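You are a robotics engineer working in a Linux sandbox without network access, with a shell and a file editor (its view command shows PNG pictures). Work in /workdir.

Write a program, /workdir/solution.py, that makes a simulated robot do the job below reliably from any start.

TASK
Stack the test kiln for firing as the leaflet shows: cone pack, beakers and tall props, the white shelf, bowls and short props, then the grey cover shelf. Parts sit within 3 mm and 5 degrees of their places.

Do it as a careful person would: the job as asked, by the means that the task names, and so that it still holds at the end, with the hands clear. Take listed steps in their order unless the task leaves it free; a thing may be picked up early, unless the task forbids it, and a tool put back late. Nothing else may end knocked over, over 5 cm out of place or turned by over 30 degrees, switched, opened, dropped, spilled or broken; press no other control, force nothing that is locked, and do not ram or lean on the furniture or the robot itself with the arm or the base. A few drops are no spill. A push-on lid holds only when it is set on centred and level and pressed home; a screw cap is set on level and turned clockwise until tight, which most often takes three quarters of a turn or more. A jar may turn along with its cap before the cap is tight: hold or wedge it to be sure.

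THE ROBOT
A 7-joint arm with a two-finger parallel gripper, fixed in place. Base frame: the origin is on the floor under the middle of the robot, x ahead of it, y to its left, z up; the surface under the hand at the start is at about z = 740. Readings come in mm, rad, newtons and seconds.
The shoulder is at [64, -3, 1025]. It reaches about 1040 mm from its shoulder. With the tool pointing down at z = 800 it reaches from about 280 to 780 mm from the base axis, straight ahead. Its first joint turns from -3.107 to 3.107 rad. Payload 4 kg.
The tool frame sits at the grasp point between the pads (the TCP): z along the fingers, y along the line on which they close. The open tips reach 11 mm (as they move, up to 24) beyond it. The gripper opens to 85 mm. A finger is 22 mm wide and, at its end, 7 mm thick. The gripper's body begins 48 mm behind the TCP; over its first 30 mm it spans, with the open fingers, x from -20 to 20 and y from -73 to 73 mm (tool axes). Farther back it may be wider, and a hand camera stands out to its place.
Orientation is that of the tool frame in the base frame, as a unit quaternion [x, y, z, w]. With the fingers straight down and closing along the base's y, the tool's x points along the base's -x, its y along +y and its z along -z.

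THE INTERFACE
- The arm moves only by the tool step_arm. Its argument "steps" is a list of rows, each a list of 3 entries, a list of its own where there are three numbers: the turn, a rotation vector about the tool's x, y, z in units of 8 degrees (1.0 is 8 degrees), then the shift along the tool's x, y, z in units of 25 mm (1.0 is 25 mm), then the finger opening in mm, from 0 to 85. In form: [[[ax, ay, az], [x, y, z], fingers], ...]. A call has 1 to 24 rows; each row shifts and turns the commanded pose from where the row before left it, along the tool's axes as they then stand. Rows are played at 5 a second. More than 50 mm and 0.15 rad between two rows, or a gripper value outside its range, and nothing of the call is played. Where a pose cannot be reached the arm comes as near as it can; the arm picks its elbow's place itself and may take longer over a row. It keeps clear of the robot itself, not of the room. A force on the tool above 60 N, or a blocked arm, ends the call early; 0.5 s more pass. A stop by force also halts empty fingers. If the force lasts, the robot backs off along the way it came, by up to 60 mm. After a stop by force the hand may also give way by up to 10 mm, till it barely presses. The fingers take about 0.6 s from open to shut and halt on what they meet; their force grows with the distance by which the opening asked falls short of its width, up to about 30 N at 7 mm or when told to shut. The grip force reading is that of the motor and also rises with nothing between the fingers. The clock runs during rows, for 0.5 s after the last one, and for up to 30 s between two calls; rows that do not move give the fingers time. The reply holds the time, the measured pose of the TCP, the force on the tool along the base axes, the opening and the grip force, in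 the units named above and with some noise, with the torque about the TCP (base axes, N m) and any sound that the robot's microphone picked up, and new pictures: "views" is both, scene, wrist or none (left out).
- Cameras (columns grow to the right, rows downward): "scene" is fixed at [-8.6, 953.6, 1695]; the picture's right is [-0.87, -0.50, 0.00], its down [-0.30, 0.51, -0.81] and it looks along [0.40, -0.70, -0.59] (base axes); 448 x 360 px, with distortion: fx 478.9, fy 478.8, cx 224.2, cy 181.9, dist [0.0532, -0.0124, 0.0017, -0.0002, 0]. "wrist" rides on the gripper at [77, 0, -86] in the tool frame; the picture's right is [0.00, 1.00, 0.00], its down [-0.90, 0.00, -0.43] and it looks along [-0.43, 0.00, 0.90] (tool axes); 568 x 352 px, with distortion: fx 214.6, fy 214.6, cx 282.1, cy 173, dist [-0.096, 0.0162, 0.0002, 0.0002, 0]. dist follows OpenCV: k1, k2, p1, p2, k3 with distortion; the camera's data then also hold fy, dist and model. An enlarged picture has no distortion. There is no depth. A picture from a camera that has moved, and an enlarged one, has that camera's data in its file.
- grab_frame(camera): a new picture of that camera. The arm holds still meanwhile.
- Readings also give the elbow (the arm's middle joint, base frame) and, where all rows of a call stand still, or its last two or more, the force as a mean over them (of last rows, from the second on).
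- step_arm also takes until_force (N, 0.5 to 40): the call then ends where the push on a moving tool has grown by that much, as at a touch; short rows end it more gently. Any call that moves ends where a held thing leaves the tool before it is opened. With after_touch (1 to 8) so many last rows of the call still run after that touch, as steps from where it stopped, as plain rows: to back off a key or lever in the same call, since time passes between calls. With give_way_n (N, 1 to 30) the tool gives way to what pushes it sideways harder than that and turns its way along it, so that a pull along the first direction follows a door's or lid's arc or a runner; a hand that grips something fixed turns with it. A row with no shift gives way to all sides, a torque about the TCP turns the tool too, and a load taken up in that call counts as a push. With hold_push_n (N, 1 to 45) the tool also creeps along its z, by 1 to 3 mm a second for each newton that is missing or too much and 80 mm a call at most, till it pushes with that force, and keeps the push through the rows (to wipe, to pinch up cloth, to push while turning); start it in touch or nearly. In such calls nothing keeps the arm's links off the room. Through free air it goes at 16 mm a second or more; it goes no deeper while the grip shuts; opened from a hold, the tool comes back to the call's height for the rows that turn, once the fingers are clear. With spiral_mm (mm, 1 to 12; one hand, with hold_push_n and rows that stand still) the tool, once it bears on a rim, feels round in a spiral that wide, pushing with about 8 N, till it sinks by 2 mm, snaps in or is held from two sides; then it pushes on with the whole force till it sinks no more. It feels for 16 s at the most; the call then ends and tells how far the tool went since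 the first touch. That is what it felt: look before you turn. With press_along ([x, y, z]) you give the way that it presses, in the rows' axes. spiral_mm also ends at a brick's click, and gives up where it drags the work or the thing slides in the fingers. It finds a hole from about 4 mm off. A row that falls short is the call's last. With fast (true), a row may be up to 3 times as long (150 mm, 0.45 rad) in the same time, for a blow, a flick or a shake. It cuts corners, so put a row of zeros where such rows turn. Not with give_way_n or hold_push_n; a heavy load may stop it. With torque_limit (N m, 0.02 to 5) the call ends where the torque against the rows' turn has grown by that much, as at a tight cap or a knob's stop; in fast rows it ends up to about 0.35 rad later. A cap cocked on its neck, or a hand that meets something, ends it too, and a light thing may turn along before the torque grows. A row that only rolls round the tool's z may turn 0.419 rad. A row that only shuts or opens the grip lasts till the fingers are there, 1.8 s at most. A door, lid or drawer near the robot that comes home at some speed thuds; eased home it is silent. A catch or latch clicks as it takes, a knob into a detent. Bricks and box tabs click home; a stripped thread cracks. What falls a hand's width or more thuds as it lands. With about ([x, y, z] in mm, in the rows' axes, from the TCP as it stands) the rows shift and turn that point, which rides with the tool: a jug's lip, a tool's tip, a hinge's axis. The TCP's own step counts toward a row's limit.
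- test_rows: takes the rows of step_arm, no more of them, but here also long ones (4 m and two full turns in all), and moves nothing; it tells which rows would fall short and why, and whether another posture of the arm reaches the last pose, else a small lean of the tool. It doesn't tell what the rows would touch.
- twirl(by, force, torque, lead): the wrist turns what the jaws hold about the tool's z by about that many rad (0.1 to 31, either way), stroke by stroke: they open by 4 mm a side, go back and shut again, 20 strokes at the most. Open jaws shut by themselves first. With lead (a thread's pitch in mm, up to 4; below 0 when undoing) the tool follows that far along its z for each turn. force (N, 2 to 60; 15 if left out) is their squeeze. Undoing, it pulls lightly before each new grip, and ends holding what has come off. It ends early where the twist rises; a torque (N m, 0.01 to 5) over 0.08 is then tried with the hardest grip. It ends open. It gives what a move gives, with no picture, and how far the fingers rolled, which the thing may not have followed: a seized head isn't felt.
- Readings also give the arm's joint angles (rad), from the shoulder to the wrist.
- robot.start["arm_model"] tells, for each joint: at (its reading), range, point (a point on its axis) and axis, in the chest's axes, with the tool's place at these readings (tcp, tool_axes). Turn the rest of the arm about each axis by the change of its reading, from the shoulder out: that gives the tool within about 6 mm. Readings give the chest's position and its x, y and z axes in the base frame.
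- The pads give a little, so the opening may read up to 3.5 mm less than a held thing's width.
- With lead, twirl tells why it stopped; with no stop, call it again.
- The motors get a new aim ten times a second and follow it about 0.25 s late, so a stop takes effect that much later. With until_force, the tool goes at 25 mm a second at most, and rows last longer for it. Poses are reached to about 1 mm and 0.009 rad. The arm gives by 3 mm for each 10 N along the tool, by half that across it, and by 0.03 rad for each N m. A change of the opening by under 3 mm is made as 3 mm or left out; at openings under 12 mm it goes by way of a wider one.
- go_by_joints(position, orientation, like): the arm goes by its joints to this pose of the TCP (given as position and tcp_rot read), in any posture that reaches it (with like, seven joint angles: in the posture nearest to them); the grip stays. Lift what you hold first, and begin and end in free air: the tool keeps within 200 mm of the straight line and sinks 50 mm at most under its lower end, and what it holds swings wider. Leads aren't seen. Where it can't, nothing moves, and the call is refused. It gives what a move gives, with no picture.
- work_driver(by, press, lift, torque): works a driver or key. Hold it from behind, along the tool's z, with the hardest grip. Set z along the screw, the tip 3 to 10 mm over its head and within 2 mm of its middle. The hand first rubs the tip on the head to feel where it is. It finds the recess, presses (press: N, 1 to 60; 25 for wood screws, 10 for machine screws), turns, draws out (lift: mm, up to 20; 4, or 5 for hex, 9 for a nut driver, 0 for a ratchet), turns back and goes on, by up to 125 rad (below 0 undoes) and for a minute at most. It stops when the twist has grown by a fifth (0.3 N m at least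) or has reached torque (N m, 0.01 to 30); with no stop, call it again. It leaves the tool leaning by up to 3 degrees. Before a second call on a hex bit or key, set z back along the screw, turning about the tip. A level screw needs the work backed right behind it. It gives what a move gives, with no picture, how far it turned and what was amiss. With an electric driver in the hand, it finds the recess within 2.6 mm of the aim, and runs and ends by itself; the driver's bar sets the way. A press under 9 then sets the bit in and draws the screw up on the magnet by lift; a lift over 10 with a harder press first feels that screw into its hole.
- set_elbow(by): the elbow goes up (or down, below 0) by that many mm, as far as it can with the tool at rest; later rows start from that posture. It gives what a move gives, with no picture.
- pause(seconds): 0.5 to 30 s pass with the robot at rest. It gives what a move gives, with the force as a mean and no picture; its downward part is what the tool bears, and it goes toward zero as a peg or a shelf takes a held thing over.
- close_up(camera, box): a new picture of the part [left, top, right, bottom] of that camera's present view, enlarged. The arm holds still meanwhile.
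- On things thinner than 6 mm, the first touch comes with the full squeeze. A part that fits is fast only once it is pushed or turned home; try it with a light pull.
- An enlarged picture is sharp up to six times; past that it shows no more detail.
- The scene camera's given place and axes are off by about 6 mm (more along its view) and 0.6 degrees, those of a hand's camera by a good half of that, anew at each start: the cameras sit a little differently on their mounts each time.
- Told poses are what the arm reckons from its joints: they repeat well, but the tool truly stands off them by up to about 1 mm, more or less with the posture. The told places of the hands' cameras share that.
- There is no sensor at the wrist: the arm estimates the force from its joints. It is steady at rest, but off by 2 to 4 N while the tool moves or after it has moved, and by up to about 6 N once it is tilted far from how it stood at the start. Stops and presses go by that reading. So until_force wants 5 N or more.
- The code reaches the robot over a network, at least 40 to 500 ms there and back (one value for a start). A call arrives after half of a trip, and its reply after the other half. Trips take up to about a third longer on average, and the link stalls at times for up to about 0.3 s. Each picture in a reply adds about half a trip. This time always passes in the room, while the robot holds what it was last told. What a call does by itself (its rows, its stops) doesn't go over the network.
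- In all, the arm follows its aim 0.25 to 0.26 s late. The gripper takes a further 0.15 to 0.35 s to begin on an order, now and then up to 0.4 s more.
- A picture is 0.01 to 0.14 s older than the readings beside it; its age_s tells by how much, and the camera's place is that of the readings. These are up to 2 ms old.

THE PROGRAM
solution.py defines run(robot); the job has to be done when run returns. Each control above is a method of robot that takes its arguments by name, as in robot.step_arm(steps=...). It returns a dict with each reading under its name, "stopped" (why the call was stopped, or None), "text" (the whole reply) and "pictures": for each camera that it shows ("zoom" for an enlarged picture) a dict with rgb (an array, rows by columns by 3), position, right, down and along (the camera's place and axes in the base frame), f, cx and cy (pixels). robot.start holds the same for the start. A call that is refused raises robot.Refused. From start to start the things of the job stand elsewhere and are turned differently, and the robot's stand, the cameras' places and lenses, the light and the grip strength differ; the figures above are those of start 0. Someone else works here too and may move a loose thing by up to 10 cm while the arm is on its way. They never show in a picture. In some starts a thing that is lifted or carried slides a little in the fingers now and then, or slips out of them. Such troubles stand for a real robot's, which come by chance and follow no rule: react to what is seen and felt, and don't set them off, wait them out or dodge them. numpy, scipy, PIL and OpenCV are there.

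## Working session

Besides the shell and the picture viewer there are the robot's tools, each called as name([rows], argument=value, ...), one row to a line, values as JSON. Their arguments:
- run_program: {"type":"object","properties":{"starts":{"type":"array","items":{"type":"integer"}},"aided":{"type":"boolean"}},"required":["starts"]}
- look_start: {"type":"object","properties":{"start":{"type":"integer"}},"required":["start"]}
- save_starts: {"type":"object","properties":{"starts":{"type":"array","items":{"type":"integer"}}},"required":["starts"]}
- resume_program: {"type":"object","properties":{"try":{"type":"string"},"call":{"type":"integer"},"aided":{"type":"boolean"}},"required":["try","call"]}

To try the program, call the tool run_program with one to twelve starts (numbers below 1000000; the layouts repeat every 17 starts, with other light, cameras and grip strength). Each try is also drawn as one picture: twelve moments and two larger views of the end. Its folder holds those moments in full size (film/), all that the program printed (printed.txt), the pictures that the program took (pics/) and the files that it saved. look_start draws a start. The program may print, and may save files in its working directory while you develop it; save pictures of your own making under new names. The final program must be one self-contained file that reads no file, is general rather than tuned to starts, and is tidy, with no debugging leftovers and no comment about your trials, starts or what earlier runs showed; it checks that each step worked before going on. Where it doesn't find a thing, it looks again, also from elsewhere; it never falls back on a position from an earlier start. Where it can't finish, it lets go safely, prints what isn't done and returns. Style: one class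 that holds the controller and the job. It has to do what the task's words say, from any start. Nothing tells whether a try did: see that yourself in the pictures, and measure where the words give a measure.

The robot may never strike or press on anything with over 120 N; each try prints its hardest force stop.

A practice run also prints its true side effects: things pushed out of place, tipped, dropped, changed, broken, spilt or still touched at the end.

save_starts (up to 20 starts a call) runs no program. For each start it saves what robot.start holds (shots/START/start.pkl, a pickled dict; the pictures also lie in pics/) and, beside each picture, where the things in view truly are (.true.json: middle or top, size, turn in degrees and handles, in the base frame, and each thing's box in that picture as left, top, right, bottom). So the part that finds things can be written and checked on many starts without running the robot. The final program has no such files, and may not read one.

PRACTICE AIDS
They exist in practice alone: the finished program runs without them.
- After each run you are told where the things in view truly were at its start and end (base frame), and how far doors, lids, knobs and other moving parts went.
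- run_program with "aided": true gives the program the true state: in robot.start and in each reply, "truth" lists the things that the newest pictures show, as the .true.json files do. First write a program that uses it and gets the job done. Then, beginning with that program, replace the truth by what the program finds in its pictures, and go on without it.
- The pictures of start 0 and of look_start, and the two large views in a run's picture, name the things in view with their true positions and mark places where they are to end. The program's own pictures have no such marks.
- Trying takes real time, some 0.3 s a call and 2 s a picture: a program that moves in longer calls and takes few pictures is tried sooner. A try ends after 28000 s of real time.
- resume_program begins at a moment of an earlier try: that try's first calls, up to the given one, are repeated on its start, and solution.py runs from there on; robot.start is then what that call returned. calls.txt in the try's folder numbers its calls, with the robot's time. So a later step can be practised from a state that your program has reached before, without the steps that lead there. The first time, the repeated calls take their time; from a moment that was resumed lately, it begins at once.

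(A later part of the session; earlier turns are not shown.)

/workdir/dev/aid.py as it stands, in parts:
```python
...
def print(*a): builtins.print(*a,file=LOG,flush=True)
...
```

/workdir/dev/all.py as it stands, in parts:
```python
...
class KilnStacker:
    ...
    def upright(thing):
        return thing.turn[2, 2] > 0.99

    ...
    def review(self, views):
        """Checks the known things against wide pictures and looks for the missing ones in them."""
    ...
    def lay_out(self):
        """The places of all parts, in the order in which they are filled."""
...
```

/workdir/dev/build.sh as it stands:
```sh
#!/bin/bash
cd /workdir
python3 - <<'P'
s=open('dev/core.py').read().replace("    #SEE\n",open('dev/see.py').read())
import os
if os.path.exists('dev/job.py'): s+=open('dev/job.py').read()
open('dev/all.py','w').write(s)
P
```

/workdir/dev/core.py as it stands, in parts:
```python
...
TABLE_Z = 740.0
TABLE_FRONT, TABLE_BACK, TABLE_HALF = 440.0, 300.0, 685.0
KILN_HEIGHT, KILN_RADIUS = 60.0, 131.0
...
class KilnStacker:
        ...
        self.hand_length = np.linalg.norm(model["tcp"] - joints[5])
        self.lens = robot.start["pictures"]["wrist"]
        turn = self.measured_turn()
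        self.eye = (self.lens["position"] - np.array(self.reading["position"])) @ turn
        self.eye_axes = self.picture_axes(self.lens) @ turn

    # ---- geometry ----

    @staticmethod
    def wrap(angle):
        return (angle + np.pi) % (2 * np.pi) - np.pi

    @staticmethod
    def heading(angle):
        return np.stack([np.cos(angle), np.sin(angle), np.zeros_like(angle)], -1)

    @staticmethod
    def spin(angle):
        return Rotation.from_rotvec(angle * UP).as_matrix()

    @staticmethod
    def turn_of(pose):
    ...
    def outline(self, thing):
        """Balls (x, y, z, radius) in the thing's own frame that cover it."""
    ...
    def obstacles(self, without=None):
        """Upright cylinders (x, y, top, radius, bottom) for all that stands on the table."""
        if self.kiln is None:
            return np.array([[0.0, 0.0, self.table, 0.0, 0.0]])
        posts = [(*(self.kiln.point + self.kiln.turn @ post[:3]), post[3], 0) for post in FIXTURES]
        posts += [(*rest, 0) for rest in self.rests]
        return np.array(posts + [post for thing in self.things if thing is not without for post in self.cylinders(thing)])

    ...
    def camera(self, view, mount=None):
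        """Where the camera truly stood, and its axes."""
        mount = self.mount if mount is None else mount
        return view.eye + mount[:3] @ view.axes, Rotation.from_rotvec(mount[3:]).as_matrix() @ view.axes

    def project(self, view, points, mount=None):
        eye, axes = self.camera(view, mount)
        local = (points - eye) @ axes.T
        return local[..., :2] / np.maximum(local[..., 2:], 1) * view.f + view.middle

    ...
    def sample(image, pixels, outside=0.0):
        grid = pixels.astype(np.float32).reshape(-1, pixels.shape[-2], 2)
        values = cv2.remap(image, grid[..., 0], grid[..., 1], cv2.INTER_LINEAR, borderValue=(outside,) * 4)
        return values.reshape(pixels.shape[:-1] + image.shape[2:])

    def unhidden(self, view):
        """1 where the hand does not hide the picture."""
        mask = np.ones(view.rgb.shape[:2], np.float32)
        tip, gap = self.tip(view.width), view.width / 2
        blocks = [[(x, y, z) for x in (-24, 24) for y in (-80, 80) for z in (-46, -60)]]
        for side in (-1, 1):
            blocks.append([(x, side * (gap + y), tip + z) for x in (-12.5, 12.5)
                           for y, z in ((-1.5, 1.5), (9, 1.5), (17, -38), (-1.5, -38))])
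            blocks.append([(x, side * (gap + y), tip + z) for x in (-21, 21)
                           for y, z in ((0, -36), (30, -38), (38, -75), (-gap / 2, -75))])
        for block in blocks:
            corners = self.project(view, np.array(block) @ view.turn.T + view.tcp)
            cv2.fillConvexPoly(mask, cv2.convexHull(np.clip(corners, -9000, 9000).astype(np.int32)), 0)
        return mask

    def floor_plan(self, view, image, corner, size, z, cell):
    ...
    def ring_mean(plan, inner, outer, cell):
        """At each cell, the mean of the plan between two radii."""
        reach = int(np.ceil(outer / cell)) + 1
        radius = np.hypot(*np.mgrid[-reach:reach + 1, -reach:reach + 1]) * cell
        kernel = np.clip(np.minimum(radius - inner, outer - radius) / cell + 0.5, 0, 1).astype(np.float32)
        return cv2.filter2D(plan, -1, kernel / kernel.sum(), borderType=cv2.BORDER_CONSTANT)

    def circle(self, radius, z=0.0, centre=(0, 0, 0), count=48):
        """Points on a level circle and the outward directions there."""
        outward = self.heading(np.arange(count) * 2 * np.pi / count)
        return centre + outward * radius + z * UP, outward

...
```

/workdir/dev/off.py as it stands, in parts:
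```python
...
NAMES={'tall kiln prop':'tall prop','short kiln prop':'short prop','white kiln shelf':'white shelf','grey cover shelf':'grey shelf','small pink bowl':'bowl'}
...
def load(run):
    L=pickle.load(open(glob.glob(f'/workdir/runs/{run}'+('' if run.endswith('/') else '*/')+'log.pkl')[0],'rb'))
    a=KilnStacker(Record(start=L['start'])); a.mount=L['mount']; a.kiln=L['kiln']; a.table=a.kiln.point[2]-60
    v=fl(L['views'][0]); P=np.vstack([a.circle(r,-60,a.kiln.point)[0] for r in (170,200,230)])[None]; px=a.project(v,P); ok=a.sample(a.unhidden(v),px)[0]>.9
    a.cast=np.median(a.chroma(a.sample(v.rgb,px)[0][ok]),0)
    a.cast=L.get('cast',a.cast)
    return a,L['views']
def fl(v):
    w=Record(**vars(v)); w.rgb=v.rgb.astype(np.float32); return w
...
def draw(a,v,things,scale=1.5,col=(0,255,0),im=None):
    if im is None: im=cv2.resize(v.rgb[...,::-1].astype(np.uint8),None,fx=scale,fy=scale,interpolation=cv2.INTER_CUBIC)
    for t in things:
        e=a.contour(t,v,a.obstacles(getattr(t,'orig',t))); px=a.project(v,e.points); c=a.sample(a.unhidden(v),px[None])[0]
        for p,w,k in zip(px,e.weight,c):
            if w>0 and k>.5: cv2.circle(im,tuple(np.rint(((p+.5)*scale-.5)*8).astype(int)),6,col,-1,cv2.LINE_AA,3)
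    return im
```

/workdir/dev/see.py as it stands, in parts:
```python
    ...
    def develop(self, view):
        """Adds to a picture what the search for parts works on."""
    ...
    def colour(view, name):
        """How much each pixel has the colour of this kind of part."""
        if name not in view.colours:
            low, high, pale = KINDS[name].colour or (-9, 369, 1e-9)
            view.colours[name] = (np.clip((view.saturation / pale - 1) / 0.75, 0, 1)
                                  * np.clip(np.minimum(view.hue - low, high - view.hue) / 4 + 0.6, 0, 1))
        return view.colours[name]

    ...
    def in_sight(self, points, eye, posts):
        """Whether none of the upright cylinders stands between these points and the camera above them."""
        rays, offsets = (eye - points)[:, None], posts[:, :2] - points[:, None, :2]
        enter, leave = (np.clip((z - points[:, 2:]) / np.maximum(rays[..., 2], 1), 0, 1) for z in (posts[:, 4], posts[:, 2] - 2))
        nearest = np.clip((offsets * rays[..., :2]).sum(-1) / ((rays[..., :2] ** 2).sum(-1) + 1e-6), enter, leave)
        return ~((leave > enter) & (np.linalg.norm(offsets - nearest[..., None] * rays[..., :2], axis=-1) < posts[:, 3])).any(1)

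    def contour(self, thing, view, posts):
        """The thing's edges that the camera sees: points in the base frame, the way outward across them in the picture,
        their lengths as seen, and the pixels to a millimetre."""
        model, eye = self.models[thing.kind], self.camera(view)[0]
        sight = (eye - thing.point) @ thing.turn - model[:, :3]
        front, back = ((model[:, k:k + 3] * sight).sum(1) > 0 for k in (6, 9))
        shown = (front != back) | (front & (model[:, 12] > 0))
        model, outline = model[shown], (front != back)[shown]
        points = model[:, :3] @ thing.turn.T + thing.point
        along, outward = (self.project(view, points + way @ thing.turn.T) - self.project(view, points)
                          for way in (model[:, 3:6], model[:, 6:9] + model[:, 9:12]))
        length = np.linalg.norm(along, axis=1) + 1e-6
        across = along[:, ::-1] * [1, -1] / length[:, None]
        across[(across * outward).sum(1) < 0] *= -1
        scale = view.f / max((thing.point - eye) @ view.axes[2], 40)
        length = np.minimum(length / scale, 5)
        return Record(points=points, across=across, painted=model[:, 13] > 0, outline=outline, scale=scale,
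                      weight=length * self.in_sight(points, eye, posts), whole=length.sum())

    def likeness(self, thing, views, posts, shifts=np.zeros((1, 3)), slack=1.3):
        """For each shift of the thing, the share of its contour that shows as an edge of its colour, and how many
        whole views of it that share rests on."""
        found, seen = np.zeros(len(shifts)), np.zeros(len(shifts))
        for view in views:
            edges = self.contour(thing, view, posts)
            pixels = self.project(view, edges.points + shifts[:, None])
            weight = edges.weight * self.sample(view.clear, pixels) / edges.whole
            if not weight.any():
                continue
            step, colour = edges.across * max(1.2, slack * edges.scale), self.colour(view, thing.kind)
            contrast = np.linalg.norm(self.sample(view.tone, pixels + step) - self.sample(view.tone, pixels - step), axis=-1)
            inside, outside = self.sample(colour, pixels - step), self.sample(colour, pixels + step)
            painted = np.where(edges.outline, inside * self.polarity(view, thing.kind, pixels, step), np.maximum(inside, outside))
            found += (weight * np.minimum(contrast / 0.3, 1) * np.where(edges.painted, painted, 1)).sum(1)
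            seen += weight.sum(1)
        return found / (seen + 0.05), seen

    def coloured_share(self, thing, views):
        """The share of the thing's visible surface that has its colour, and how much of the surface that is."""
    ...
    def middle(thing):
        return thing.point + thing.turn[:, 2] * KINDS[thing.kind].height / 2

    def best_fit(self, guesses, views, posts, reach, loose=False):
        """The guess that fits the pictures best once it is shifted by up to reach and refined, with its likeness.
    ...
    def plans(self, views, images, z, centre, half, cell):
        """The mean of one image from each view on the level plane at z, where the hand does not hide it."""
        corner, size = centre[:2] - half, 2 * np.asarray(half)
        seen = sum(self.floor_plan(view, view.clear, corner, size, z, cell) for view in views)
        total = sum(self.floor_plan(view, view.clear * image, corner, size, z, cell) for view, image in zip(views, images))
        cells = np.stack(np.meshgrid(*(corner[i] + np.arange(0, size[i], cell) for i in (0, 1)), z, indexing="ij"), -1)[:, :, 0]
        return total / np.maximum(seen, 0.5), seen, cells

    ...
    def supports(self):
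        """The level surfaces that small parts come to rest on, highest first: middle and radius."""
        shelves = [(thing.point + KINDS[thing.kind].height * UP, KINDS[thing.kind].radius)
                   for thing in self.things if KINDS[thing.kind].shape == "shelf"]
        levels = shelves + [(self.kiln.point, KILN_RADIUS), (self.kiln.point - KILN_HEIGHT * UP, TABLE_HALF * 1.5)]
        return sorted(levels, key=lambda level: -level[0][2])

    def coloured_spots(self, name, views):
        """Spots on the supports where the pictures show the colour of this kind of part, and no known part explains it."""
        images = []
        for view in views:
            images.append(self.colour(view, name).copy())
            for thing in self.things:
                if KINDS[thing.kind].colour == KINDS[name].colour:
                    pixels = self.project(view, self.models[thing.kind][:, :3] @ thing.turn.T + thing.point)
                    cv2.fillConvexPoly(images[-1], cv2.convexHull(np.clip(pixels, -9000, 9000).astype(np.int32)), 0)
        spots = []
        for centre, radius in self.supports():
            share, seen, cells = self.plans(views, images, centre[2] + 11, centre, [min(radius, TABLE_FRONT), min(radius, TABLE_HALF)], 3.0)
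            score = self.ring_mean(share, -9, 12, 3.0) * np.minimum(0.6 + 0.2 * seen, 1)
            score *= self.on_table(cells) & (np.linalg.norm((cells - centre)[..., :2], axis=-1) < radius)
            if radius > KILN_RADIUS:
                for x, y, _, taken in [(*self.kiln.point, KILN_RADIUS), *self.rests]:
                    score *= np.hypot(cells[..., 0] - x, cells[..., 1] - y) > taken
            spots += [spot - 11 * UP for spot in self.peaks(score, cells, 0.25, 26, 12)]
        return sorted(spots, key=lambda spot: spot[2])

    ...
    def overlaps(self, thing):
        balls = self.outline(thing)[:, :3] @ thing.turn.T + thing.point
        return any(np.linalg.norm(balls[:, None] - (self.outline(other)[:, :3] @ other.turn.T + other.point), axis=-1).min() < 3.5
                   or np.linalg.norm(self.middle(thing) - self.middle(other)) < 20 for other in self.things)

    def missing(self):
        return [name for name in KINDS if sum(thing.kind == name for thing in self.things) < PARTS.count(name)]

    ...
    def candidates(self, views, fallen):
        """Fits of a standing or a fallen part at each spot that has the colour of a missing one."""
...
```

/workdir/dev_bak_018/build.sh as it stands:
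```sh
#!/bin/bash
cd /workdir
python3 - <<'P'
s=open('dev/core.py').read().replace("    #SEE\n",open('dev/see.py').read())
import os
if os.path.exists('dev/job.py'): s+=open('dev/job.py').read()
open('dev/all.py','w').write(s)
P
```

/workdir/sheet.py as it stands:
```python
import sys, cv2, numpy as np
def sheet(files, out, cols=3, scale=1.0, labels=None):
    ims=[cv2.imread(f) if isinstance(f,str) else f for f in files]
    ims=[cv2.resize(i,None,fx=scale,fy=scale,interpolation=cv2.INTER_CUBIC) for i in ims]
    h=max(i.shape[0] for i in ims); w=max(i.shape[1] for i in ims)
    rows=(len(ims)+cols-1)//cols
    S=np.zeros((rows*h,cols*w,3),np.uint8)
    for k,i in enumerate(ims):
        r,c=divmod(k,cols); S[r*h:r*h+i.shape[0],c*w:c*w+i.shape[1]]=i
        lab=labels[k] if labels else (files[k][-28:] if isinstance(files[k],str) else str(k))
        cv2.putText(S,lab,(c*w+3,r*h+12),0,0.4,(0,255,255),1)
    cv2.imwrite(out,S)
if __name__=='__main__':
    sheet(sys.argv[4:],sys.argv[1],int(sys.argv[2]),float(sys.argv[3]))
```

```bash
cd /workdir; python3 - <<'E'
s=open('dev/see.py').read()
old=s[s.index('        images = []\n        for view in views:\n            images.append(self.colour'):s.index('            score = self.ring_mean(share, -9, 12, 3.0)')]
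new='''        shapes = [self.models[thing.kind][:, :3] @ thing.turn.T + thing.point for thing in self.things]
        shapes.append(np.vstack([self.circle(KILN_RADIUS, z, self.kiln.point)[0] for z in (0, 20 - KILN_HEIGHT)]))
        spots = []
        for centre, radius in self.supports():
            images = [self.colour(view, name).copy() for view in views]
            for view, image in zip(views, images):
                for shape in shapes:
                    if shape[:, 2].max() > centre[2] + 5:
                        self.blank(image, self.project(view, shape))
            share, seen, cells = self.plans(views, images, centre[2] + 11, centre, [min(radius, TABLE_FRONT), min(radius, TABLE_HALF)], 3.0)
'''
s=s.replace(old,new)
open('dev/see.py','w').write(s)
s=open('dev/core.py').read()
old=s[s.index('            corners = self.project(view, np.array(block) @ view.turn.T'):s.index('        return mask\n')]
s=s.replace(old,'            self.blank(mask, self.project(view, np.array(block) @ view.turn.T + view.tcp))\n')
s=s.replace('''    def unhidden(self, view):''','''    @staticmethod
    def blank(image, pixels):
        """Sets the image to zero within the hull of these pixels."""
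        cv2.fillConvexPoly(image, cv2.convexHull(np.clip(pixels, -9000, 9000).astype(np.int32)), 0)

    def unhidden(self, view):''')
open('dev/core.py','w').write(s)
E
dev/build.sh
cat > dev/g2.py <<'E'
exec(open('/workdir/dev/off.py').read())
from multiprocessing import Pool
def one(run):
    a,V=load(run); a.lay_out()
    S=[v for v in V if v.tag=='survey'][:6]
    if len(S)<6: return ''
    T=[t for v in S for t in v.truth]; S=[a.develop(fl(v)) for v in S]
    a.note=lambda *x:None; t0=time.time(); a.review(S); t1=time.time()-t0; ms=a.missing()
    bad=[f"BAD {f.kind}" for f in a.things if min([np.linalg.norm(a.middle(f)-t['centre']) for t in T if NAMES.get(t['name'],t['name'])==f.kind]+[999])>6]
    a.things=[t for t in a.things if t.kind!='cone pack']; o=[]
    for fallen in (False,True):
      for f in a.candidates(S,fallen):
        if f.kind!='cone pack': continue
        d=min([np.linalg.norm(a.middle(f)-t['centre']) for t in T if t['name']==f.kind]+[999])
        sh,sn=a.coloured_share(f,S)
        if f.likeness>.55 or d<5: o.append(f"{'*' if d<5 else ''}{'L' if fallen else ''}{f.likeness:.2f}/{f.seen:.1f} c{sh:.2f}"+(f' d{d:.0f}' if 5<=d<40 else ''))
    return f"{run} {t1:.0f}s {ms} {bad} "+' | '.join(o)
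with Pool(2) as p: print('\n'.join(p.map(one,[d.split('/')[-2]+'/' for d in sorted(glob.glob(f'/workdir/runs/{sys.argv[1]}*/'))])))
E
export OMP_NUM_THREADS=1; time python3 dev/g2.py '01[678]'
```

```text
Still running in the background as job /tmp/bash_jobs.1000/09069b9b64a3 (pid 5147).
```

```bash
cat /tmp/bash_jobs.1000/09069b9b64a3/stdout | cut -c1-230; cat /tmp/bash_jobs.1000/09069b9b64a3/stderr | tail
```

```text
016_start34/ 17s [] [] *0.82/2.6 c0.89 | *0.82/2.6 c0.89 | 0.64/2.0 c0.52 | 0.60/1.9 c0.30 | 0.60/1.9 c0.30 | L0.68/2.2 c0.10 d21 | L0.67/2.6 c0.45 d14 | L0.68/2.0 c0.32 | L0.59/2.6 c0.30 | L0.59/2.0 c0.10 | L0.56/2.0 c0.04 | L0.5
016_start35/ 5s [] [] *0.88/2.9 c0.83 | 0.60/1.8 c0.44 | *0.85/2.8 c0.82 | 0.59/1.0 c0.53 | 0.64/2.4 c0.32 | 0.66/2.5 c0.34 | L0.64/2.8 c0.44 d15 | L0.63/2.0 c0.26 | L0.72/2.4 c0.32 d19 | L0.66/0.9 c0.09 | L0.67/2.5 c0.26 | L0.58/
016_start36/ 19s [] [] *0.82/2.7 c0.85 | *0.82/2.7 c0.85 | 0.66/2.0 c0.58 | 0.56/2.8 c0.29 | L0.68/2.6 c0.45 d13 | L0.69/2.6 c0.45 d13 | L0.67/2.0 c0.25 | L0.56/2.8 c0.20 | L0.55/3.0 c0.11 | L0.60/2.0 c0.09 | L0.56/2.8 c0.21 | L0.
016_start37/ 7s [] [] *0.88/3.0 c0.89 | 0.65/1.9 c0.54 | *0.87/3.0 c0.90 | 0.66/3.0 c0.64 d11 | 0.55/2.6 c0.28 | 0.56/3.0 c0.27 | 0.56/2.7 c0.32 | 0.66/2.5 c0.15 | 0.55/2.6 c0.28 | L0.67/3.0 c0.32 d14 | L0.64/2.0 c0.27 | L0.67/3.0
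016_start38/ 17s [] [] *0.77/3.0 c0.78 | 0.64/1.9 c0.55 | *0.77/3.0 c0.78 | 0.60/1.7 c0.41 | 0.61/1.8 c0.27 | 0.57/2.8 c0.21 | 0.65/2.6 c0.13 | 0.58/2.0 c0.30 | L0.61/2.0 c0.34 | L0.64/1.3 c0.22 | L0.57/1.9 c0.05 | L0.56/2.8 c0.14
016_start39/ 16s [] [] *0.78/2.1 c0.83 | *0.77/2.0 c0.83 | 0.64/1.9 c0.54 | 0.64/1.9 c0.54 | 0.56/2.4 c0.30 | L0.64/2.3 c0.47 d14 | L0.61/2.1 c0.34 d13 | L0.63/2.0 c0.25 | L0.63/2.0 c0.25 | L0.59/2.8 c0.15 | L0.58/2.7 c0.16 | L0.5
016_start40/ 17s [] [] *0.82/3.0 c0.68 | *0.82/3.0 c0.68 | 0.62/1.9 c0.52 | 0.61/1.7 c0.72 | L0.57/3.0 c0.34 d15 | L0.57/3.0 c0.34 d15 | L0.63/2.0 c0.27 | L0.62/2.0 c0.26 | L0.57/2.7 c0.23 | L0.57/2.0 c0.03 | L0.57/2.7 c0.28 | L0.
016_start41/ 7s [] [] 0.66/1.9 c0.46 | *0.89/2.7 c0.79 | *0.89/2.7 c0.78 | 0.55/1.9 c0.24 | 0.58/2.2 c0.29 | L0.67/1.9 c0.36 | L0.78/2.0 c0.84 d15 | L0.78/2.0 c0.84 d15 | L0.60/2.5 c0.29 | L0.57/2.9 c0.20 | L0.58/2.0 c0.07 | L0.59
016_start42/ 26s [] [] *0.80/3.0 c0.79 | *0.80/3.0 c0.79 | 0.63/1.8 c0.54 | 0.57/2.8 c0.28 | 0.56/2.6 c0.30 | 0.57/2.5 c0.56 | L0.59/3.0 c0.41 d15 | L0.59/3.0 c0.41 d15 | L0.66/2.0 c0.40 | L0.57/2.0 c0.13 | L0.57/2.8 c0.16 | L0.59
016_start43/ 5s [] [] *0.90/3.0 c0.87 | *0.90/3.0 c0.87 | 0.65/1.8 c0.57 | 0.57/2.8 c0.21 | 0.58/2.6 c0.18 | 0.55/2.7 c0.34 | L0.64/3.0 c0.40 d14 | L0.64/3.0 c0.40 d14 | L0.66/2.0 c0.34 | L0.62/2.9 c0.18 | L0.56/2.5 c0.04 | L0.58/
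016_start44/ 16s [] [] *0.74/3.0 c0.70 | *0.74/3.0 c0.70 | 0.59/1.9 c0.50 | 0.58/1.9 c0.26 | 0.58/1.9 c0.26 | L0.59/2.0 c0.38 | L0.56/2.0 c0.10 | L0.55/2.0 c0.03 | L0.56/2.0 c0.10
016_start45/ 21s [] [] *0.82/2.9 c0.84 | 0.69/1.9 c0.57 | *0.82/2.9 c0.84 | 0.77/0.7 c0.60 | 0.59/0.7 c0.25 | 0.82/0.8 c0.63 | 0.70/1.1 c0.51 | 0.68/1.1 c0.56 | 0.74/0.6 c0.50 | 0.68/1.9 c0.45 | 0.56/2.0 c0.36 | 0.59/1.8 c0.44 | 0
017_start46/ 16s [] [] *0.85/3.0 c0.91 | *0.85/3.0 c0.91 | 0.62/1.9 c0.52 | 0.55/1.9 c0.30 | L0.64/3.0 c0.88 d18 | L0.62/2.9 c0.65 d15 | L0.68/1.6 c0.38 | L0.59/2.5 c0.29 | L0.58/2.0 c0.08 | L0.61/2.8 c0.30 | L0.56/2.0 c0.02 | L0.
017_start47/ 20s [] [] *0.84/3.0 c0.81 | *0.84/3.0 c0.81 | 0.66/1.8 c0.52 | 0.66/1.0 c0.53 | 0.55/1.9 c0.30 | 0.55/1.9 c0.30 | L0.62/3.0 c0.46 d14 | L0.62/3.0 c0.46 d14 | L0.66/1.7 c0.47 | L0.68/0.9 c0.09 | L0.58/2.7 c0.34 | L0.56
017_start48/ 16s [] [] *0.86/3.0 c0.87 | *0.86/3.0 c0.87 | 0.65/2.0 c0.52 | L0.63/3.0 c0.32 d14 | L0.63/3.0 c0.32 d14 | L0.64/2.0 c0.31 | L0.56/2.0 c0.05 | L0.58/2.0 c0.10 | L0.59/2.7 c0.30 | L0.57/2.9 c0.09 | L0.55/2.0 c0.18 | L0
017_start49/ 16s [] ['BAD cone pack'] *0.79/2.8 c0.92 | *0.79/2.8 c0.92 | 0.67/2.0 c0.54 | 0.83/1.4 c0.60 | 0.64/2.0 c0.46 | 0.55/1.9 c0.20 | 0.55/1.9 c0.20 | 0.57/2.2 c0.30 | L0.65/2.7 c0.46 d14 | L0.65/2.7 c0.44 d14 | L0.69/2.0 
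017_start50/ 17s [] [] *0.82/3.0 c0.75 | *0.82/3.0 c0.75 | 0.59/2.0 c0.51 | L0.58/3.0 c0.44 d14 | L0.58/3.0 c0.44 d14 | L0.66/2.0 c0.33 | L0.56/2.1 c0.09 | L0.57/1.9 c0.07 | L0.57/3.0 c0.04 | L0.56/2.6 c0.15 | L0.58/2.8 c0.06 | L0
017_start51/ 15s [] [] *0.84/2.7 c0.91 | 0.66/1.9 c0.56 | *0.84/2.7 c0.91 | 0.67/2.4 c0.60 d14 | 0.57/2.5 c0.28 | L0.65/2.4 c0.38 d14 | L0.65/2.0 c0.33 | L0.65/2.8 c0.57 d14 | L0.67/2.3 c0.31 d16 | L0.56/2.7 c0.08 | L0.60/2.7 c0.2
017_start52/ 19s [] [] *0.82/2.9 c0.75 | *0.82/2.9 c0.75 | 0.64/2.0 c0.52 | 0.63/2.5 c0.39 | 0.56/2.2 c0.30 | 0.70/2.5 c0.39 | L0.61/2.8 c0.40 d15 | L0.61/2.8 c0.40 d15 | L0.64/2.0 c0.30 | L0.55/2.0 c0.18 | L0.66/2.3 c0.17 | L0.57
017_start53/ 16s [] [] *0.72/2.5 c0.77 | *0.72/2.5 c0.77 | 0.60/1.8 c0.61 | L0.66/2.4 c0.43 d13 | L0.63/2.5 c0.46 d13 | L0.63/2.0 c0.30 | L0.57/2.0 c0.12 | L0.56/2.8 c0.24 | L0.56/2.9 c0.08 | L0.56/2.8 c0.24 | L0.57/2.0 c0.12 | L0
017_start54/ 6s [] [] *0.90/3.0 c0.82 | 0.64/1.9 c0.50 | *0.89/3.0 c0.82 | *0.81/3.0 c0.82 | 0.63/2.7 c0.26 | 0.64/2.8 c0.25 | L0.66/3.0 c0.29 d13 | L0.63/2.0 c0.29 | L0.66/3.0 c0.26 d13 | L0.65/3.0 c0.33 d13 | L0.63/2.4 c0.13 | L
017_start55/ 20s [] [] *0.71/3.0 c0.70 | 0.61/1.9 c0.52 | *0.71/3.0 c0.70 | 0.56/1.8 c0.28 | 0.58/2.8 c0.19 | 0.55/2.0 c0.28 | 0.61/2.6 c0.21 | L0.61/2.0 c0.29 | L0.58/2.7 c0.02 | L0.61/2.7 c0.21 | L0.56/2.1 c0.25 | L0.59/2.4 c0.0
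017_start56/ 19s [] [] *0.80/2.0 c0.90 | *0.80/2.0 c0.90 | 0.64/2.0 c0.54 | 0.64/2.0 c0.54 | 0.58/2.9 c0.35 | L0.63/2.1 c0.34 d15 | L0.63/2.1 c0.34 d15 | L0.67/2.0 c0.34 | L0.67/2.0 c0.34 | L0.60/1.1 c0.55 | L0.65/0.9 c0.84 | L0.5
017_start57/ 5s [] [] *0.91/3.0 c0.81 | *0.91/3.0 c0.81 | 0.64/1.9 c0.59 | 0.57/1.8 c0.31 | 0.56/2.6 c0.32 | 0.57/1.8 c0.31 | 0.56/2.3 c0.28 | 0.56/2.6 c0.32 | L0.65/3.0 c0.52 d14 | L0.65/3.0 c0.52 d14 | L0.67/2.0 c0.33 | L0.58/2.
018_start49/ 17s [] ['BAD cone pack'] *0.78/2.8 c0.93 | *0.78/2.8 c0.93 | 0.64/1.9 c0.65 | 0.81/1.5 c0.48 | 0.65/2.0 c0.47 | 0.55/2.3 c0.29 | L0.65/2.7 c0.49 d15 | L0.65/2.7 c0.49 d15 | L0.69/2.0 c0.36 | L0.86/1.2 c0.66 | L0.69/2.
018_start52/ 19s [] [] *0.82/2.9 c0.74 | 0.65/1.9 c0.51 | *0.82/2.9 c0.74 | 0.56/1.8 c0.30 | 0.61/2.6 c0.38 | 0.56/2.2 c0.30 | 0.68/2.5 c0.39 | L0.61/2.8 c0.38 d16 | L0.65/2.0 c0.31 | L0.61/2.8 c0.38 d16 | L0.56/2.0 c0.17 | L0.65/
018_start56/ 18s [] [] *0.80/2.0 c0.92 | *0.80/2.0 c0.92 | 0.64/2.0 c0.54 | 0.64/2.0 c0.54 | 0.63/1.0 c0.49 | 0.59/3.0 c0.32 | L0.63/2.0 c0.37 d15 | L0.63/2.1 c0.36 d15 | L0.67/2.0 c0.35 | L0.63/1.3 c0.33 | L0.67/2.0 c0.35 | L0.67
018_start58/ 19s [] [] 0.62/2.0 c0.50 | *0.86/2.7 c0.68 | *0.86/2.7 c0.68 | 0.55/1.9 c0.27 | 0.55/1.9 c0.27 | L0.67/2.0 c0.32 | L0.77/2.0 c0.63 d15 | L0.77/2.0 c0.63 d15 | L0.57/2.0 c0.11 | L0.60/2.6 c0.31 | L0.57/2.0 c0.11 | L0.6
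018_start59/ 18s [] [] *0.76/3.0 c0.80 | *0.76/3.0 c0.80 | 0.61/1.8 c0.57 | 0.57/2.6 c0.28 | 0.56/2.7 c0.31 | L0.62/1.7 c0.26 | L0.56/2.0 c0.14 | L0.57/2.9 c0.11 | L0.56/2.0 c0.14 | L0.55/2.9 c0.20 | L0.57/2.8 c0.32
018_start60/ 5s [] [] *0.90/3.0 c0.82 | *0.90/3.0 c0.82 | 0.63/1.9 c0.42 | 0.63/1.0 c0.50 | 0.57/2.8 c0.21 | 0.58/2.5 c0.17 | 0.55/2.2 c0.35 | L0.58/3.0 c0.41 d15 | L0.58/3.0 c0.41 d15 | L0.64/2.0 c0.33 | L0.65/0.9 c0.45 | L0.61/2
018_start61/ 15s [] [] *0.80/3.0 c0.71 | *0.80/3.0 c0.71 | 0.62/1.7 c0.40 | 0.69/1.3 c0.41 | 0.58/1.9 c0.26 | 0.56/2.0 c0.09 | L0.66/1.6 c0.37 | L0.71/1.3 c0.42 | L0.56/2.8 c0.08 | L0.58/2.0 c0.08 | L0.56/2.8 c0.08 | L0.58/2.0 c0.
018_start62/ 16s [] [] *0.84/3.0 c0.88 | *0.84/3.0 c0.88 | 0.64/1.9 c0.59 | 0.61/1.9 c0.29 | 0.57/1.9 c0.17 | L0.63/3.0 c0.38 d15 | L0.63/3.0 c0.38 d15 | L0.68/2.0 c0.26 | L0.58/2.8 c0.12 | L0.55/3.0 c0.05 | L0.60/2.0 c0.15 | L0.6
018_start63/ 5s [] [] *0.90/3.0 c0.94 | *0.88/3.0 c0.92 | 0.69/1.7 c0.70 | 0.82/1.7 c0.66 | 0.88/2.2 c0.64 | 0.63/1.4 c0.56 | 0.58/1.9 c0.22 | 0.58/1.9 c0.22 | L0.66/2.9 c0.65 d17 | L0.66/2.9 c0.65 d17 | L0.68/2.0 c0.39 | L0.60/0.
018_start64/ 5s [] [] *0.88/3.0 c0.75 | *0.88/3.0 c0.75 | 0.69/1.9 c0.53 | L0.61/3.0 c0.34 d15 | L0.61/3.0 c0.34 d15 | L0.68/1.8 c0.25 | L0.58/2.7 c0.25 | L0.57/2.8 c0.23 | L0.57/2.0 c0.12 | L0.57/2.0 c0.12 | L0.58/2.7 c0.25 | L0.
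018_start65/ 16s [] [] *0.83/3.0 c0.81 | *0.83/3.0 c0.81 | 0.63/1.8 c0.52 | 0.55/1.9 c0.30 | 0.55/1.9 c0.30 | L0.64/3.0 c0.31 d14 | L0.64/3.0 c0.31 d14 | L0.67/1.6 c0.36 | L0.58/2.0 c0.10 | L0.59/2.5 c0.15 | L0.58/3.0 c0.14 | L0.5
018_start66/ 17s [] [] *0.72/2.3 c0.76 | *0.72/2.3 c0.76 | 0.61/1.8 c0.59 | L0.63/2.5 c0.37 d15 | L0.63/2.5 c0.37 d15 | L0.63/2.0 c0.30 | L0.56/2.6 c0.28 | L0.55/2.0 c0.00 | L0.56/2.7 c0.34 | L0.56/2.7 c0.21 | L0.56/1.9 c0.26

real	9m52.727s
user	17m29.417s
sys	0m18.417s
```

```bash
cd /workdir; cat > dev/g3.py <<'E'
exec(open('/workdir/dev/off.py').read())
ims=[];labs=[]
for run in sys.argv[1:]:
    a,V=load(run+'/'); a.lay_out()
    S=[v for v in V if v.tag=='survey'][:6]; T=[t for v in S for t in v.truth]; S=[a.develop(fl(v)) for v in S]
    a.note=lambda *x:None; a.review(S); a.things=[t for t in a.things if t.kind!='cone pack']
    F=sorted([f for f in a.candidates(S,False) if f.kind=='cone pack'],key=lambda f:-f.likeness); G=[]
    for f in F:
        if all(np.linalg.norm(f.point-g.point)>10 for g in G): G.append(f)
    for f in G[:3]:
        for v in sorted(S,key=lambda v:np.linalg.norm(v.eye-f.point)/1000-a.likeness(f,[v],a.obstacles())[1][0])[:3]:
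            c=a.project(v,a.middle(f)); im=draw(a,v,[f],2); raw=cv2.resize(v.rgb[...,::-1].astype(np.uint8),None,fx=2,fy=2,interpolation=cv2.INTER_CUBIC)
            for I in (raw,im):
                ims.append(cv2.getRectSubPix(I,(200,200),tuple((c*2).astype(float)))); labs.append(f'{f.point.round()} {f.likeness:.2f}')
sheet(ims,'/workdir/v/a.png',6,1.0,labs)
E
python3 dev/g3.py 018_start49 018_start63
```

```text
(no output)
```

View /workdir/v/a.png

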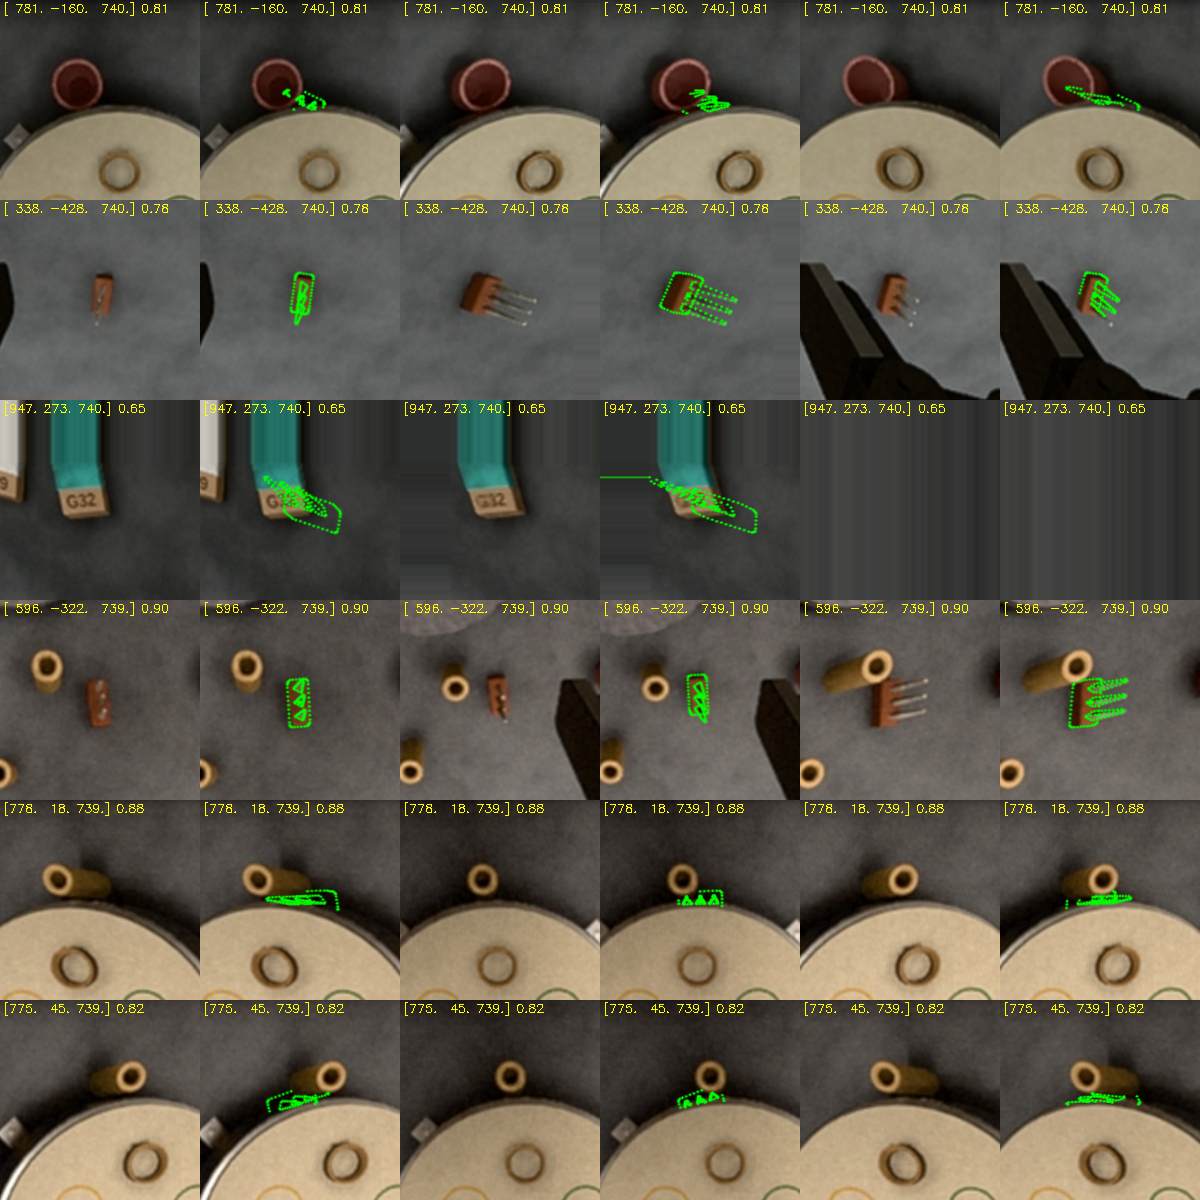

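```bash
cd /workdir; python3 - <<'E'
s=open('dev/see.py').read()
s=s.replace("weight=length * self.in_sight(points, eye, posts), whole=length.sum())","length=length, weight=length * self.in_sight(points, eye, posts))")
s=s.replace('''            weight = edges.weight * self.sample(view.clear, pixels) / edges.whole
''','''            telling = np.where(edges.painted, 1, 0.25)
            weight = telling * edges.weight * self.sample(view.clear, pixels) / (telling @ edges.length)
''')
s=s.replace('''        balls = self.outline(thing)[:, :3] @ thing.turn.T + thing.point
        return any(np.linalg.norm(balls[:, None]''','''        """Whether the thing would reach into the kiln's body or into a known part."""
        points = self.models[thing.kind][:, :3] @ thing.turn.T + thing.point - self.kiln.point
        if ((np.linalg.norm(points[:, :2], axis=1) < KILN_RADIUS - 4) & (points[:, 2] < -10)).any():
            return True
        balls = self.outline(thing)[:, :3] @ thing.turn.T + thing.point
        return any(np.linalg.norm(balls[:, None]''')
open('dev/see.py','w').write(s)
E
dev/build.sh
cat > dev/g2.py <<'E'
exec(open('/workdir/dev/off.py').read())
from multiprocessing import Pool
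def one(run):
    a,V=load(run); a.lay_out()
    S=[v for v in V if v.tag=='survey'][:6]
    if len(S)<6: return ''
    T=[t for v in S for t in v.truth]; S=[a.develop(fl(v)) for v in S]
    nx=V[[i for i,v in enumerate(V) if v.tag=='survey'][5]+1]
    a.things=[Record(kind=t.kind,point=t.point,turn=t.turn,place=None) for t in nx.things if t.kind!='cone pack']; o=[]; G=[]
    a.note=lambda *x:None
    for f in sorted(a.candidates(S,False),key=a.merit,reverse=True):
        if f.kind!='cone pack' or any(np.linalg.norm(f.point-g.point)<3 for g in G): continue
        G.append(f)
        d=min([np.linalg.norm(a.middle(f)-t['centre']) for t in T if t['name']==f.kind]+[999])
        sh,sn=a.coloured_share(f,S)
        if f.likeness>.55 or d<5: o.append(f"{'*' if d<5 else ''}{'X' if a.overlaps(f) else ''}{f.likeness:.2f}/{f.seen:.1f} c{sh:.2f}"+(f' d{d:.0f}' if 5<=d<40 else ''))
    return f"{run} "+' | '.join(o[:5])
with Pool(2) as p: print('\n'.join(p.map(one,[d.split('/')[-2]+'/' for d in sorted(glob.glob(f'/workdir/runs/{sys.argv[1]}*/'))])))
E
export OMP_NUM_THREADS=1; time python3 dev/g2.py '01[678]'
```

```text
016_start34/ *0.87/2.6 c0.89 | 0.56/1.8 c0.44
016_start35/ *0.88/2.8 c0.83 | 0.58/1.7 c0.68 | X0.57/2.1 c0.35
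016_start36/ *0.84/2.6 c0.89 | 0.58/2.0 c0.66
016_start37/ *0.88/3.0 c0.90 | 0.56/1.9 c0.69
016_start38/ *0.79/3.0 c0.78 | 0.60/1.8 c0.69
016_start39/ *0.82/2.3 c0.84 | 0.58/1.7 c0.69 | 0.55/1.8 c0.72
016_start40/ *0.82/3.0 c0.68 | 0.58/1.8 c0.68 | 0.57/1.8 c0.72 | 0.58/0.5 c0.96
016_start41/ *0.86/2.6 c0.79 | 0.57/1.8 c0.68
016_start42/ *0.82/3.0 c0.79 | 0.58/1.6 c0.69
016_start43/ *0.90/3.0 c0.87 | 0.57/1.8 c0.67
016_start44/ *0.78/3.0 c0.70 | 0.57/0.8 c0.93
016_start45/ *0.85/2.9 c0.84 | 0.62/1.8 c0.67 | 0.65/0.8 c0.47 | 0.56/1.9 c0.40 | 0.65/0.6 c0.92
017_start46/ *0.90/3.0 c0.91 | 0.58/1.7 c0.67
017_start47/ *0.86/3.0 c0.81 | 0.56/1.6 c0.72
017_start48/ *0.89/3.0 c0.87 | 0.57/1.9 c0.66
017_start49/ *0.86/2.7 c0.92 | X0.70/1.2 c0.50 | 0.62/1.9 c0.75
017_start50/ *0.83/3.0 c0.75
017_start51/ *0.87/2.6 c0.91 | 0.64/2.4 c0.75 d10 | 0.63/1.8 c0.74
017_start52/ *0.85/2.9 c0.75 | 0.57/2.1 c0.33 | 0.55/2.3 c0.32
017_start53/ *0.74/2.5 c0.77
017_start54/ *0.87/3.0 c0.83
017_start55/ *0.69/3.0 c0.71
017_start56/ *0.87/2.1 c0.90 | 0.61/1.9 c0.74
017_start57/ *0.92/3.0 c0.80 | 0.55/1.8 c0.64
018_start49/ *0.87/2.7 c0.93 | X0.67/0.8 c0.75 | 0.59/1.9 c0.70
018_start52/ *0.82/2.9 c0.74 | X0.59/2.1 c0.38 | 0.56/2.2 c0.34
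018_start56/ *0.86/2.0 c0.92 | 0.62/1.9 c0.76
018_start58/ *0.80/2.6 c0.70 | 0.55/1.9 c0.70 | 0.62/0.1 c0.84
018_start59/ *0.82/3.0 c0.80
018_start60/ *0.88/3.0 c0.82 | 0.56/1.7 c0.67
018_start61/ *0.80/3.0 c0.70 | 0.56/1.4 c0.67
018_start62/ *0.87/3.0 c0.88 | 0.57/1.9 c0.68
018_start63/ *0.90/3.0 c0.95 | X0.75/1.6 c0.61 | X0.68/1.7 c0.50 | 0.63/1.8 c0.73 | 0.59/1.4 c0.61
018_start64/ *0.85/3.0 c0.75 | 0.63/1.7 c0.68
018_start65/ *0.85/3.0 c0.83 | 0.57/1.6 c0.71
018_start66/ *0.76/2.4 c0.76
real	1m54.822s
user	3m24.001s
sys	0m4.646s
```

```bash
cd /workdir; sed -i 's/TABLE_FRONT, TABLE_BACK, TABLE_HALF = 440.0, 300.0, 685.0/TABLE_FRONT, TABLE_BACK, TABLE_HALF = 440.0, 270.0, 685.0/' dev/core.py; dev/build.sh
cat > dev/g4.py <<'E'
exec(open('/workdir/dev/off.py').read())
from multiprocessing import Pool
def one(run):
    a,V=load(run); a.lay_out(); a.note=lambda *x:None; o=[]; H=[];Sa=[]
    def get(tag,n,k=0):
        i=[i for i,v in enumerate(V) if v.tag==tag][k]; return V[i:i+n],V[i+n]
    for tag,n in (('inspect',2),('approach',1),('carry',1),('check_stack',3)):
        try: S,nx=get(tag,n)
        except IndexError: continue
        a.things=[Record(kind=t.kind,point=t.point,turn=t.turn,place=None) for t in nx.things]
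        p=[t for t in a.things if t.kind=='cone pack']
        if not p or not a.upright(p[0]): continue
        p=p[0]; S=[a.develop(fl(v)) for v in S]; f=a.best_fit([p],S,a.obstacles(p),0)
        o.append(f'{tag[:5]} {f.likeness:.2f}/{f.seen:.1f} c{a.coloured_share(p,S)[0]:.2f}')
        if tag=='inspect':
            m=a.models['cone pack']; P=m[:,:3]@p.turn.T+p.point
            for v in S:
                eye=a.camera(v)[0]; fc=(((m[:,9:12]@p.turn.T)*(eye-P)).sum(1)>.5*np.linalg.norm(eye-p.point))&(m[:,13]>0)
                px=a.project(v,P[fc]); H+=list(a.sample(v.hue,px)); Sa+=list(a.sample(v.saturation,px))
            o.append(f'hue {np.percentile(H,[15,50,85]).round()} sat {np.percentile(Sa,[15,50]).round(2)}')
    return f"{run} "+' | '.join(o)
with Pool(2) as p: print('\n'.join(p.map(one,[d.split('/')[-2]+'/' for d in sorted(glob.glob(f'/workdir/runs/{sys.argv[1]}*/'))])))
E
export OMP_NUM_THREADS=1; time python3 dev/g4.py '01[678]'
```

```text
016_start34/ inspe 0.90/2.0 c0.84 | hue [54. 56. 64.] sat [0.24 0.97] | appro 0.00/0.0 c0.00 | carry 0.00/0.0 c0.00 | check 0.82/2.7 c0.83
016_start35/ inspe 0.90/2.0 c0.81 | hue [53. 55. 62.] sat [0.18 0.94] | appro 0.94/1.0 c0.93 | carry 0.91/1.0 c0.87 | check 0.82/2.7 c0.81
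016_start36/ inspe 0.93/2.0 c0.89 | hue [52. 54. 61.] sat [0.35 0.9 ] | appro 0.87/1.0 c0.92 | carry 0.82/1.0 c0.76 | check 0.84/2.7 c0.87
016_start37/ inspe 0.91/2.0 c0.85 | hue [56. 59. 66.] sat [0.35 1.07] | appro 0.94/1.0 c0.92 | carry 0.94/1.0 c0.88 | check 0.77/2.6 c0.78
016_start38/ inspe 0.92/2.0 c0.91 | hue [51. 54. 60.] sat [0.43 0.86] | appro 0.90/1.0 c0.98 | carry 0.71/1.0 c0.71 | check 0.82/2.7 c0.85
016_start39/ inspe 0.90/2.0 c0.82 | hue [52. 54. 62.] sat [0.22 0.92] | appro 0.00/0.0 c0.00 | carry 0.00/0.0 c0.00 | check 0.72/2.5 c0.75
016_start40/ inspe 0.93/2.0 c0.82 | hue [50. 51. 60.] sat [0.21 0.85] | appro 0.92/1.0 c0.84 | carry 0.89/1.0 c0.82 | check 0.81/2.7 c0.85
016_start41/ inspe 0.83/1.6 c0.66 | hue [55. 61. 67.] sat [0.12 0.78] | appro 0.84/1.0 c0.89 | carry 0.94/1.0 c0.90 | check 0.78/2.6 c0.84
016_start42/ inspe 0.88/2.0 c0.81 | hue [53. 54. 61.] sat [0.24 1.01] | appro 0.90/1.0 c0.80 | carry 0.89/1.0 c0.81 | check 0.77/2.6 c0.83
016_start43/ inspe 0.93/2.0 c0.90 | hue [52. 55. 63.] sat [0.35 0.93] | appro 0.00/0.0 c0.00 | carry 0.00/0.0 c0.00 | check 0.85/2.7 c0.83
016_start44/ inspe 0.93/2.0 c0.89 | hue [49. 52. 59.] sat [0.35 0.78] | appro 0.90/1.0 c0.78 | carry 0.90/1.0 c0.84 | check 0.71/2.4 c0.76
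016_start45/ inspe 0.94/2.0 c0.90 | hue [49. 53. 57.] sat [0.32 0.83] | appro 0.88/1.0 c0.96 | carry 0.83/1.0 c0.79 | check 0.80/2.6 c0.87
017_start46/ inspe 0.90/2.0 c0.86 | hue [54. 57. 64.] sat [0.32 1.  ] | appro 0.00/0.0 c0.00 | carry 0.00/0.0 c0.00 | check 0.81/2.8 c0.85
017_start47/ inspe 0.94/2.0 c0.85 | hue [52. 54. 63.] sat [0.26 0.92] | appro 0.00/0.0 c0.00 | carry 0.00/0.0 c0.00 | check 0.80/2.7 c0.81
017_start48/ inspe 0.91/2.0 c0.84 | hue [52. 55. 64.] sat [0.27 0.87] | appro 0.90/1.0 c0.80 | carry 0.88/1.0 c0.79 | check 0.80/2.7 c0.82
017_start49/ inspe 0.91/2.0 c0.89 | hue [55. 58. 65.] sat [0.43 1.01] | appro 0.00/0.0 c0.00 | carry 0.00/0.0 c0.00
017_start50/ inspe 0.95/2.0 c0.89 | hue [51. 54. 65.] sat [0.37 0.93] | appro 0.94/1.0 c0.96 | carry 0.92/1.0 c0.89 | check 0.78/2.6 c0.79
017_start51/ inspe 0.88/2.0 c0.85 | hue [55. 57. 65.] sat [0.26 0.94] | appro 0.00/0.0 c0.00 | carry 0.00/0.0 c0.00 | check 0.80/2.7 c0.81
017_start52/ inspe 0.90/2.0 c0.81 | hue [49. 51. 59.] sat [0.21 0.87] | appro 0.94/1.0 c0.93 | carry 0.91/1.0 c0.87
017_start53/ inspe 0.90/2.0 c0.82 | hue [51. 53. 62.] sat [0.25 0.83] | appro 0.81/1.0 c0.87 | carry 0.78/1.0 c0.91 | check 0.79/2.6 c0.74
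017_start54/ inspe 0.90/2.0 c0.85 | hue [51. 54. 62.] sat [0.27 0.9 ] | appro 0.94/1.0 c0.89 | carry 0.94/1.0 c0.92 | check 0.77/2.6 c0.79
017_start55/ inspe 0.90/2.0 c0.86 | hue [50. 51. 59.] sat [0.3  0.85] | appro 0.81/1.0 c0.83 | carry 0.80/1.0 c0.87 | check 0.81/2.7 c0.82
017_start56/ inspe 0.89/2.0 c0.83 | hue [53. 57. 62.] sat [0.26 0.89] | appro 0.00/0.0 c0.00 | carry 0.00/0.0 c0.00 | check 0.73/2.5 c0.70
017_start57/ inspe 0.92/2.0 c0.81 | hue [53. 55. 63.] sat [0.18 0.94] | appro 0.89/1.0 c0.82 | carry 0.88/1.0 c0.79 | check 0.81/2.7 c0.82
018_start49/ appro 0.27/0.3 c0.10
018_start52/ inspe 0.90/2.0 c0.80 | hue [50. 51. 58.] sat [0.2  0.87] | appro 0.93/1.0 c0.93 | carry 0.92/1.0 c0.87 | check 0.84/2.7 c0.84
018_start56/ inspe 0.89/2.0 c0.83 | hue [53. 57. 63.] sat [0.26 0.88] | appro 0.00/0.0 c0.00 | carry 0.00/0.0 c0.00 | check 0.70/2.5 c0.70
018_start58/ inspe 0.83/1.6 c0.69 | hue [55. 60. 67.] sat [0.15 0.75] | appro 0.82/1.0 c0.85 | carry 0.94/1.0 c0.89 | check 0.75/2.6 c0.79
018_start59/ inspe 0.87/2.0 c0.79 | hue [49. 50. 59.] sat [0.22 0.77] | appro 0.89/1.0 c0.79 | carry 0.89/1.0 c0.79 | check 0.73/2.6 c0.76
018_start60/ inspe 0.95/2.0 c0.91 | hue [52. 55. 63.] sat [0.36 0.95] | appro 0.00/0.0 c0.00 | carry 0.00/0.0 c0.00 | check 0.85/2.7 c0.84
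018_start61/ inspe 0.93/2.0 c0.88 | hue [49. 51. 58.] sat [0.32 0.77] | appro 0.90/1.0 c0.78 | carry 0.91/1.0 c0.85 | check 0.73/2.5 c0.75
018_start62/ inspe 0.93/2.0 c0.83 | hue [53. 55. 61.] sat [0.22 0.97] | appro 0.83/1.0 c0.88 | carry 0.71/1.0 c0.91 | check 0.77/2.6 c0.79
018_start63/ inspe 0.91/2.0 c0.81 | hue [57. 59. 68.] sat [0.33 1.06] | appro 0.00/0.0 c0.00 | carry 0.00/0.0 c0.00 | check 0.83/2.8 c0.81
018_start64/ inspe 0.95/2.0 c0.92 | hue [51. 54. 60.] sat [0.55 1.02] | appro 0.00/0.0 c0.00 | carry 0.00/0.0 c0.00 | check 0.86/2.7 c0.90
018_start65/ inspe 0.88/2.0 c0.82 | hue [51. 53. 63.] sat [0.24 0.86] | appro 0.90/1.0 c0.79 | carry 0.86/1.0 c0.79 | check 0.83/2.8 c0.84
018_start66/ inspe 0.90/2.0 c0.83 | hue [49. 50. 61.] sat [0.26 0.78] | appro 0.00/0.0 c0.00 | carry 0.00/0.0 c0.00 | check 0.74/2.6 c0.76
real	0m6.260s
user	0m8.284s
sys	0m2.346s
```

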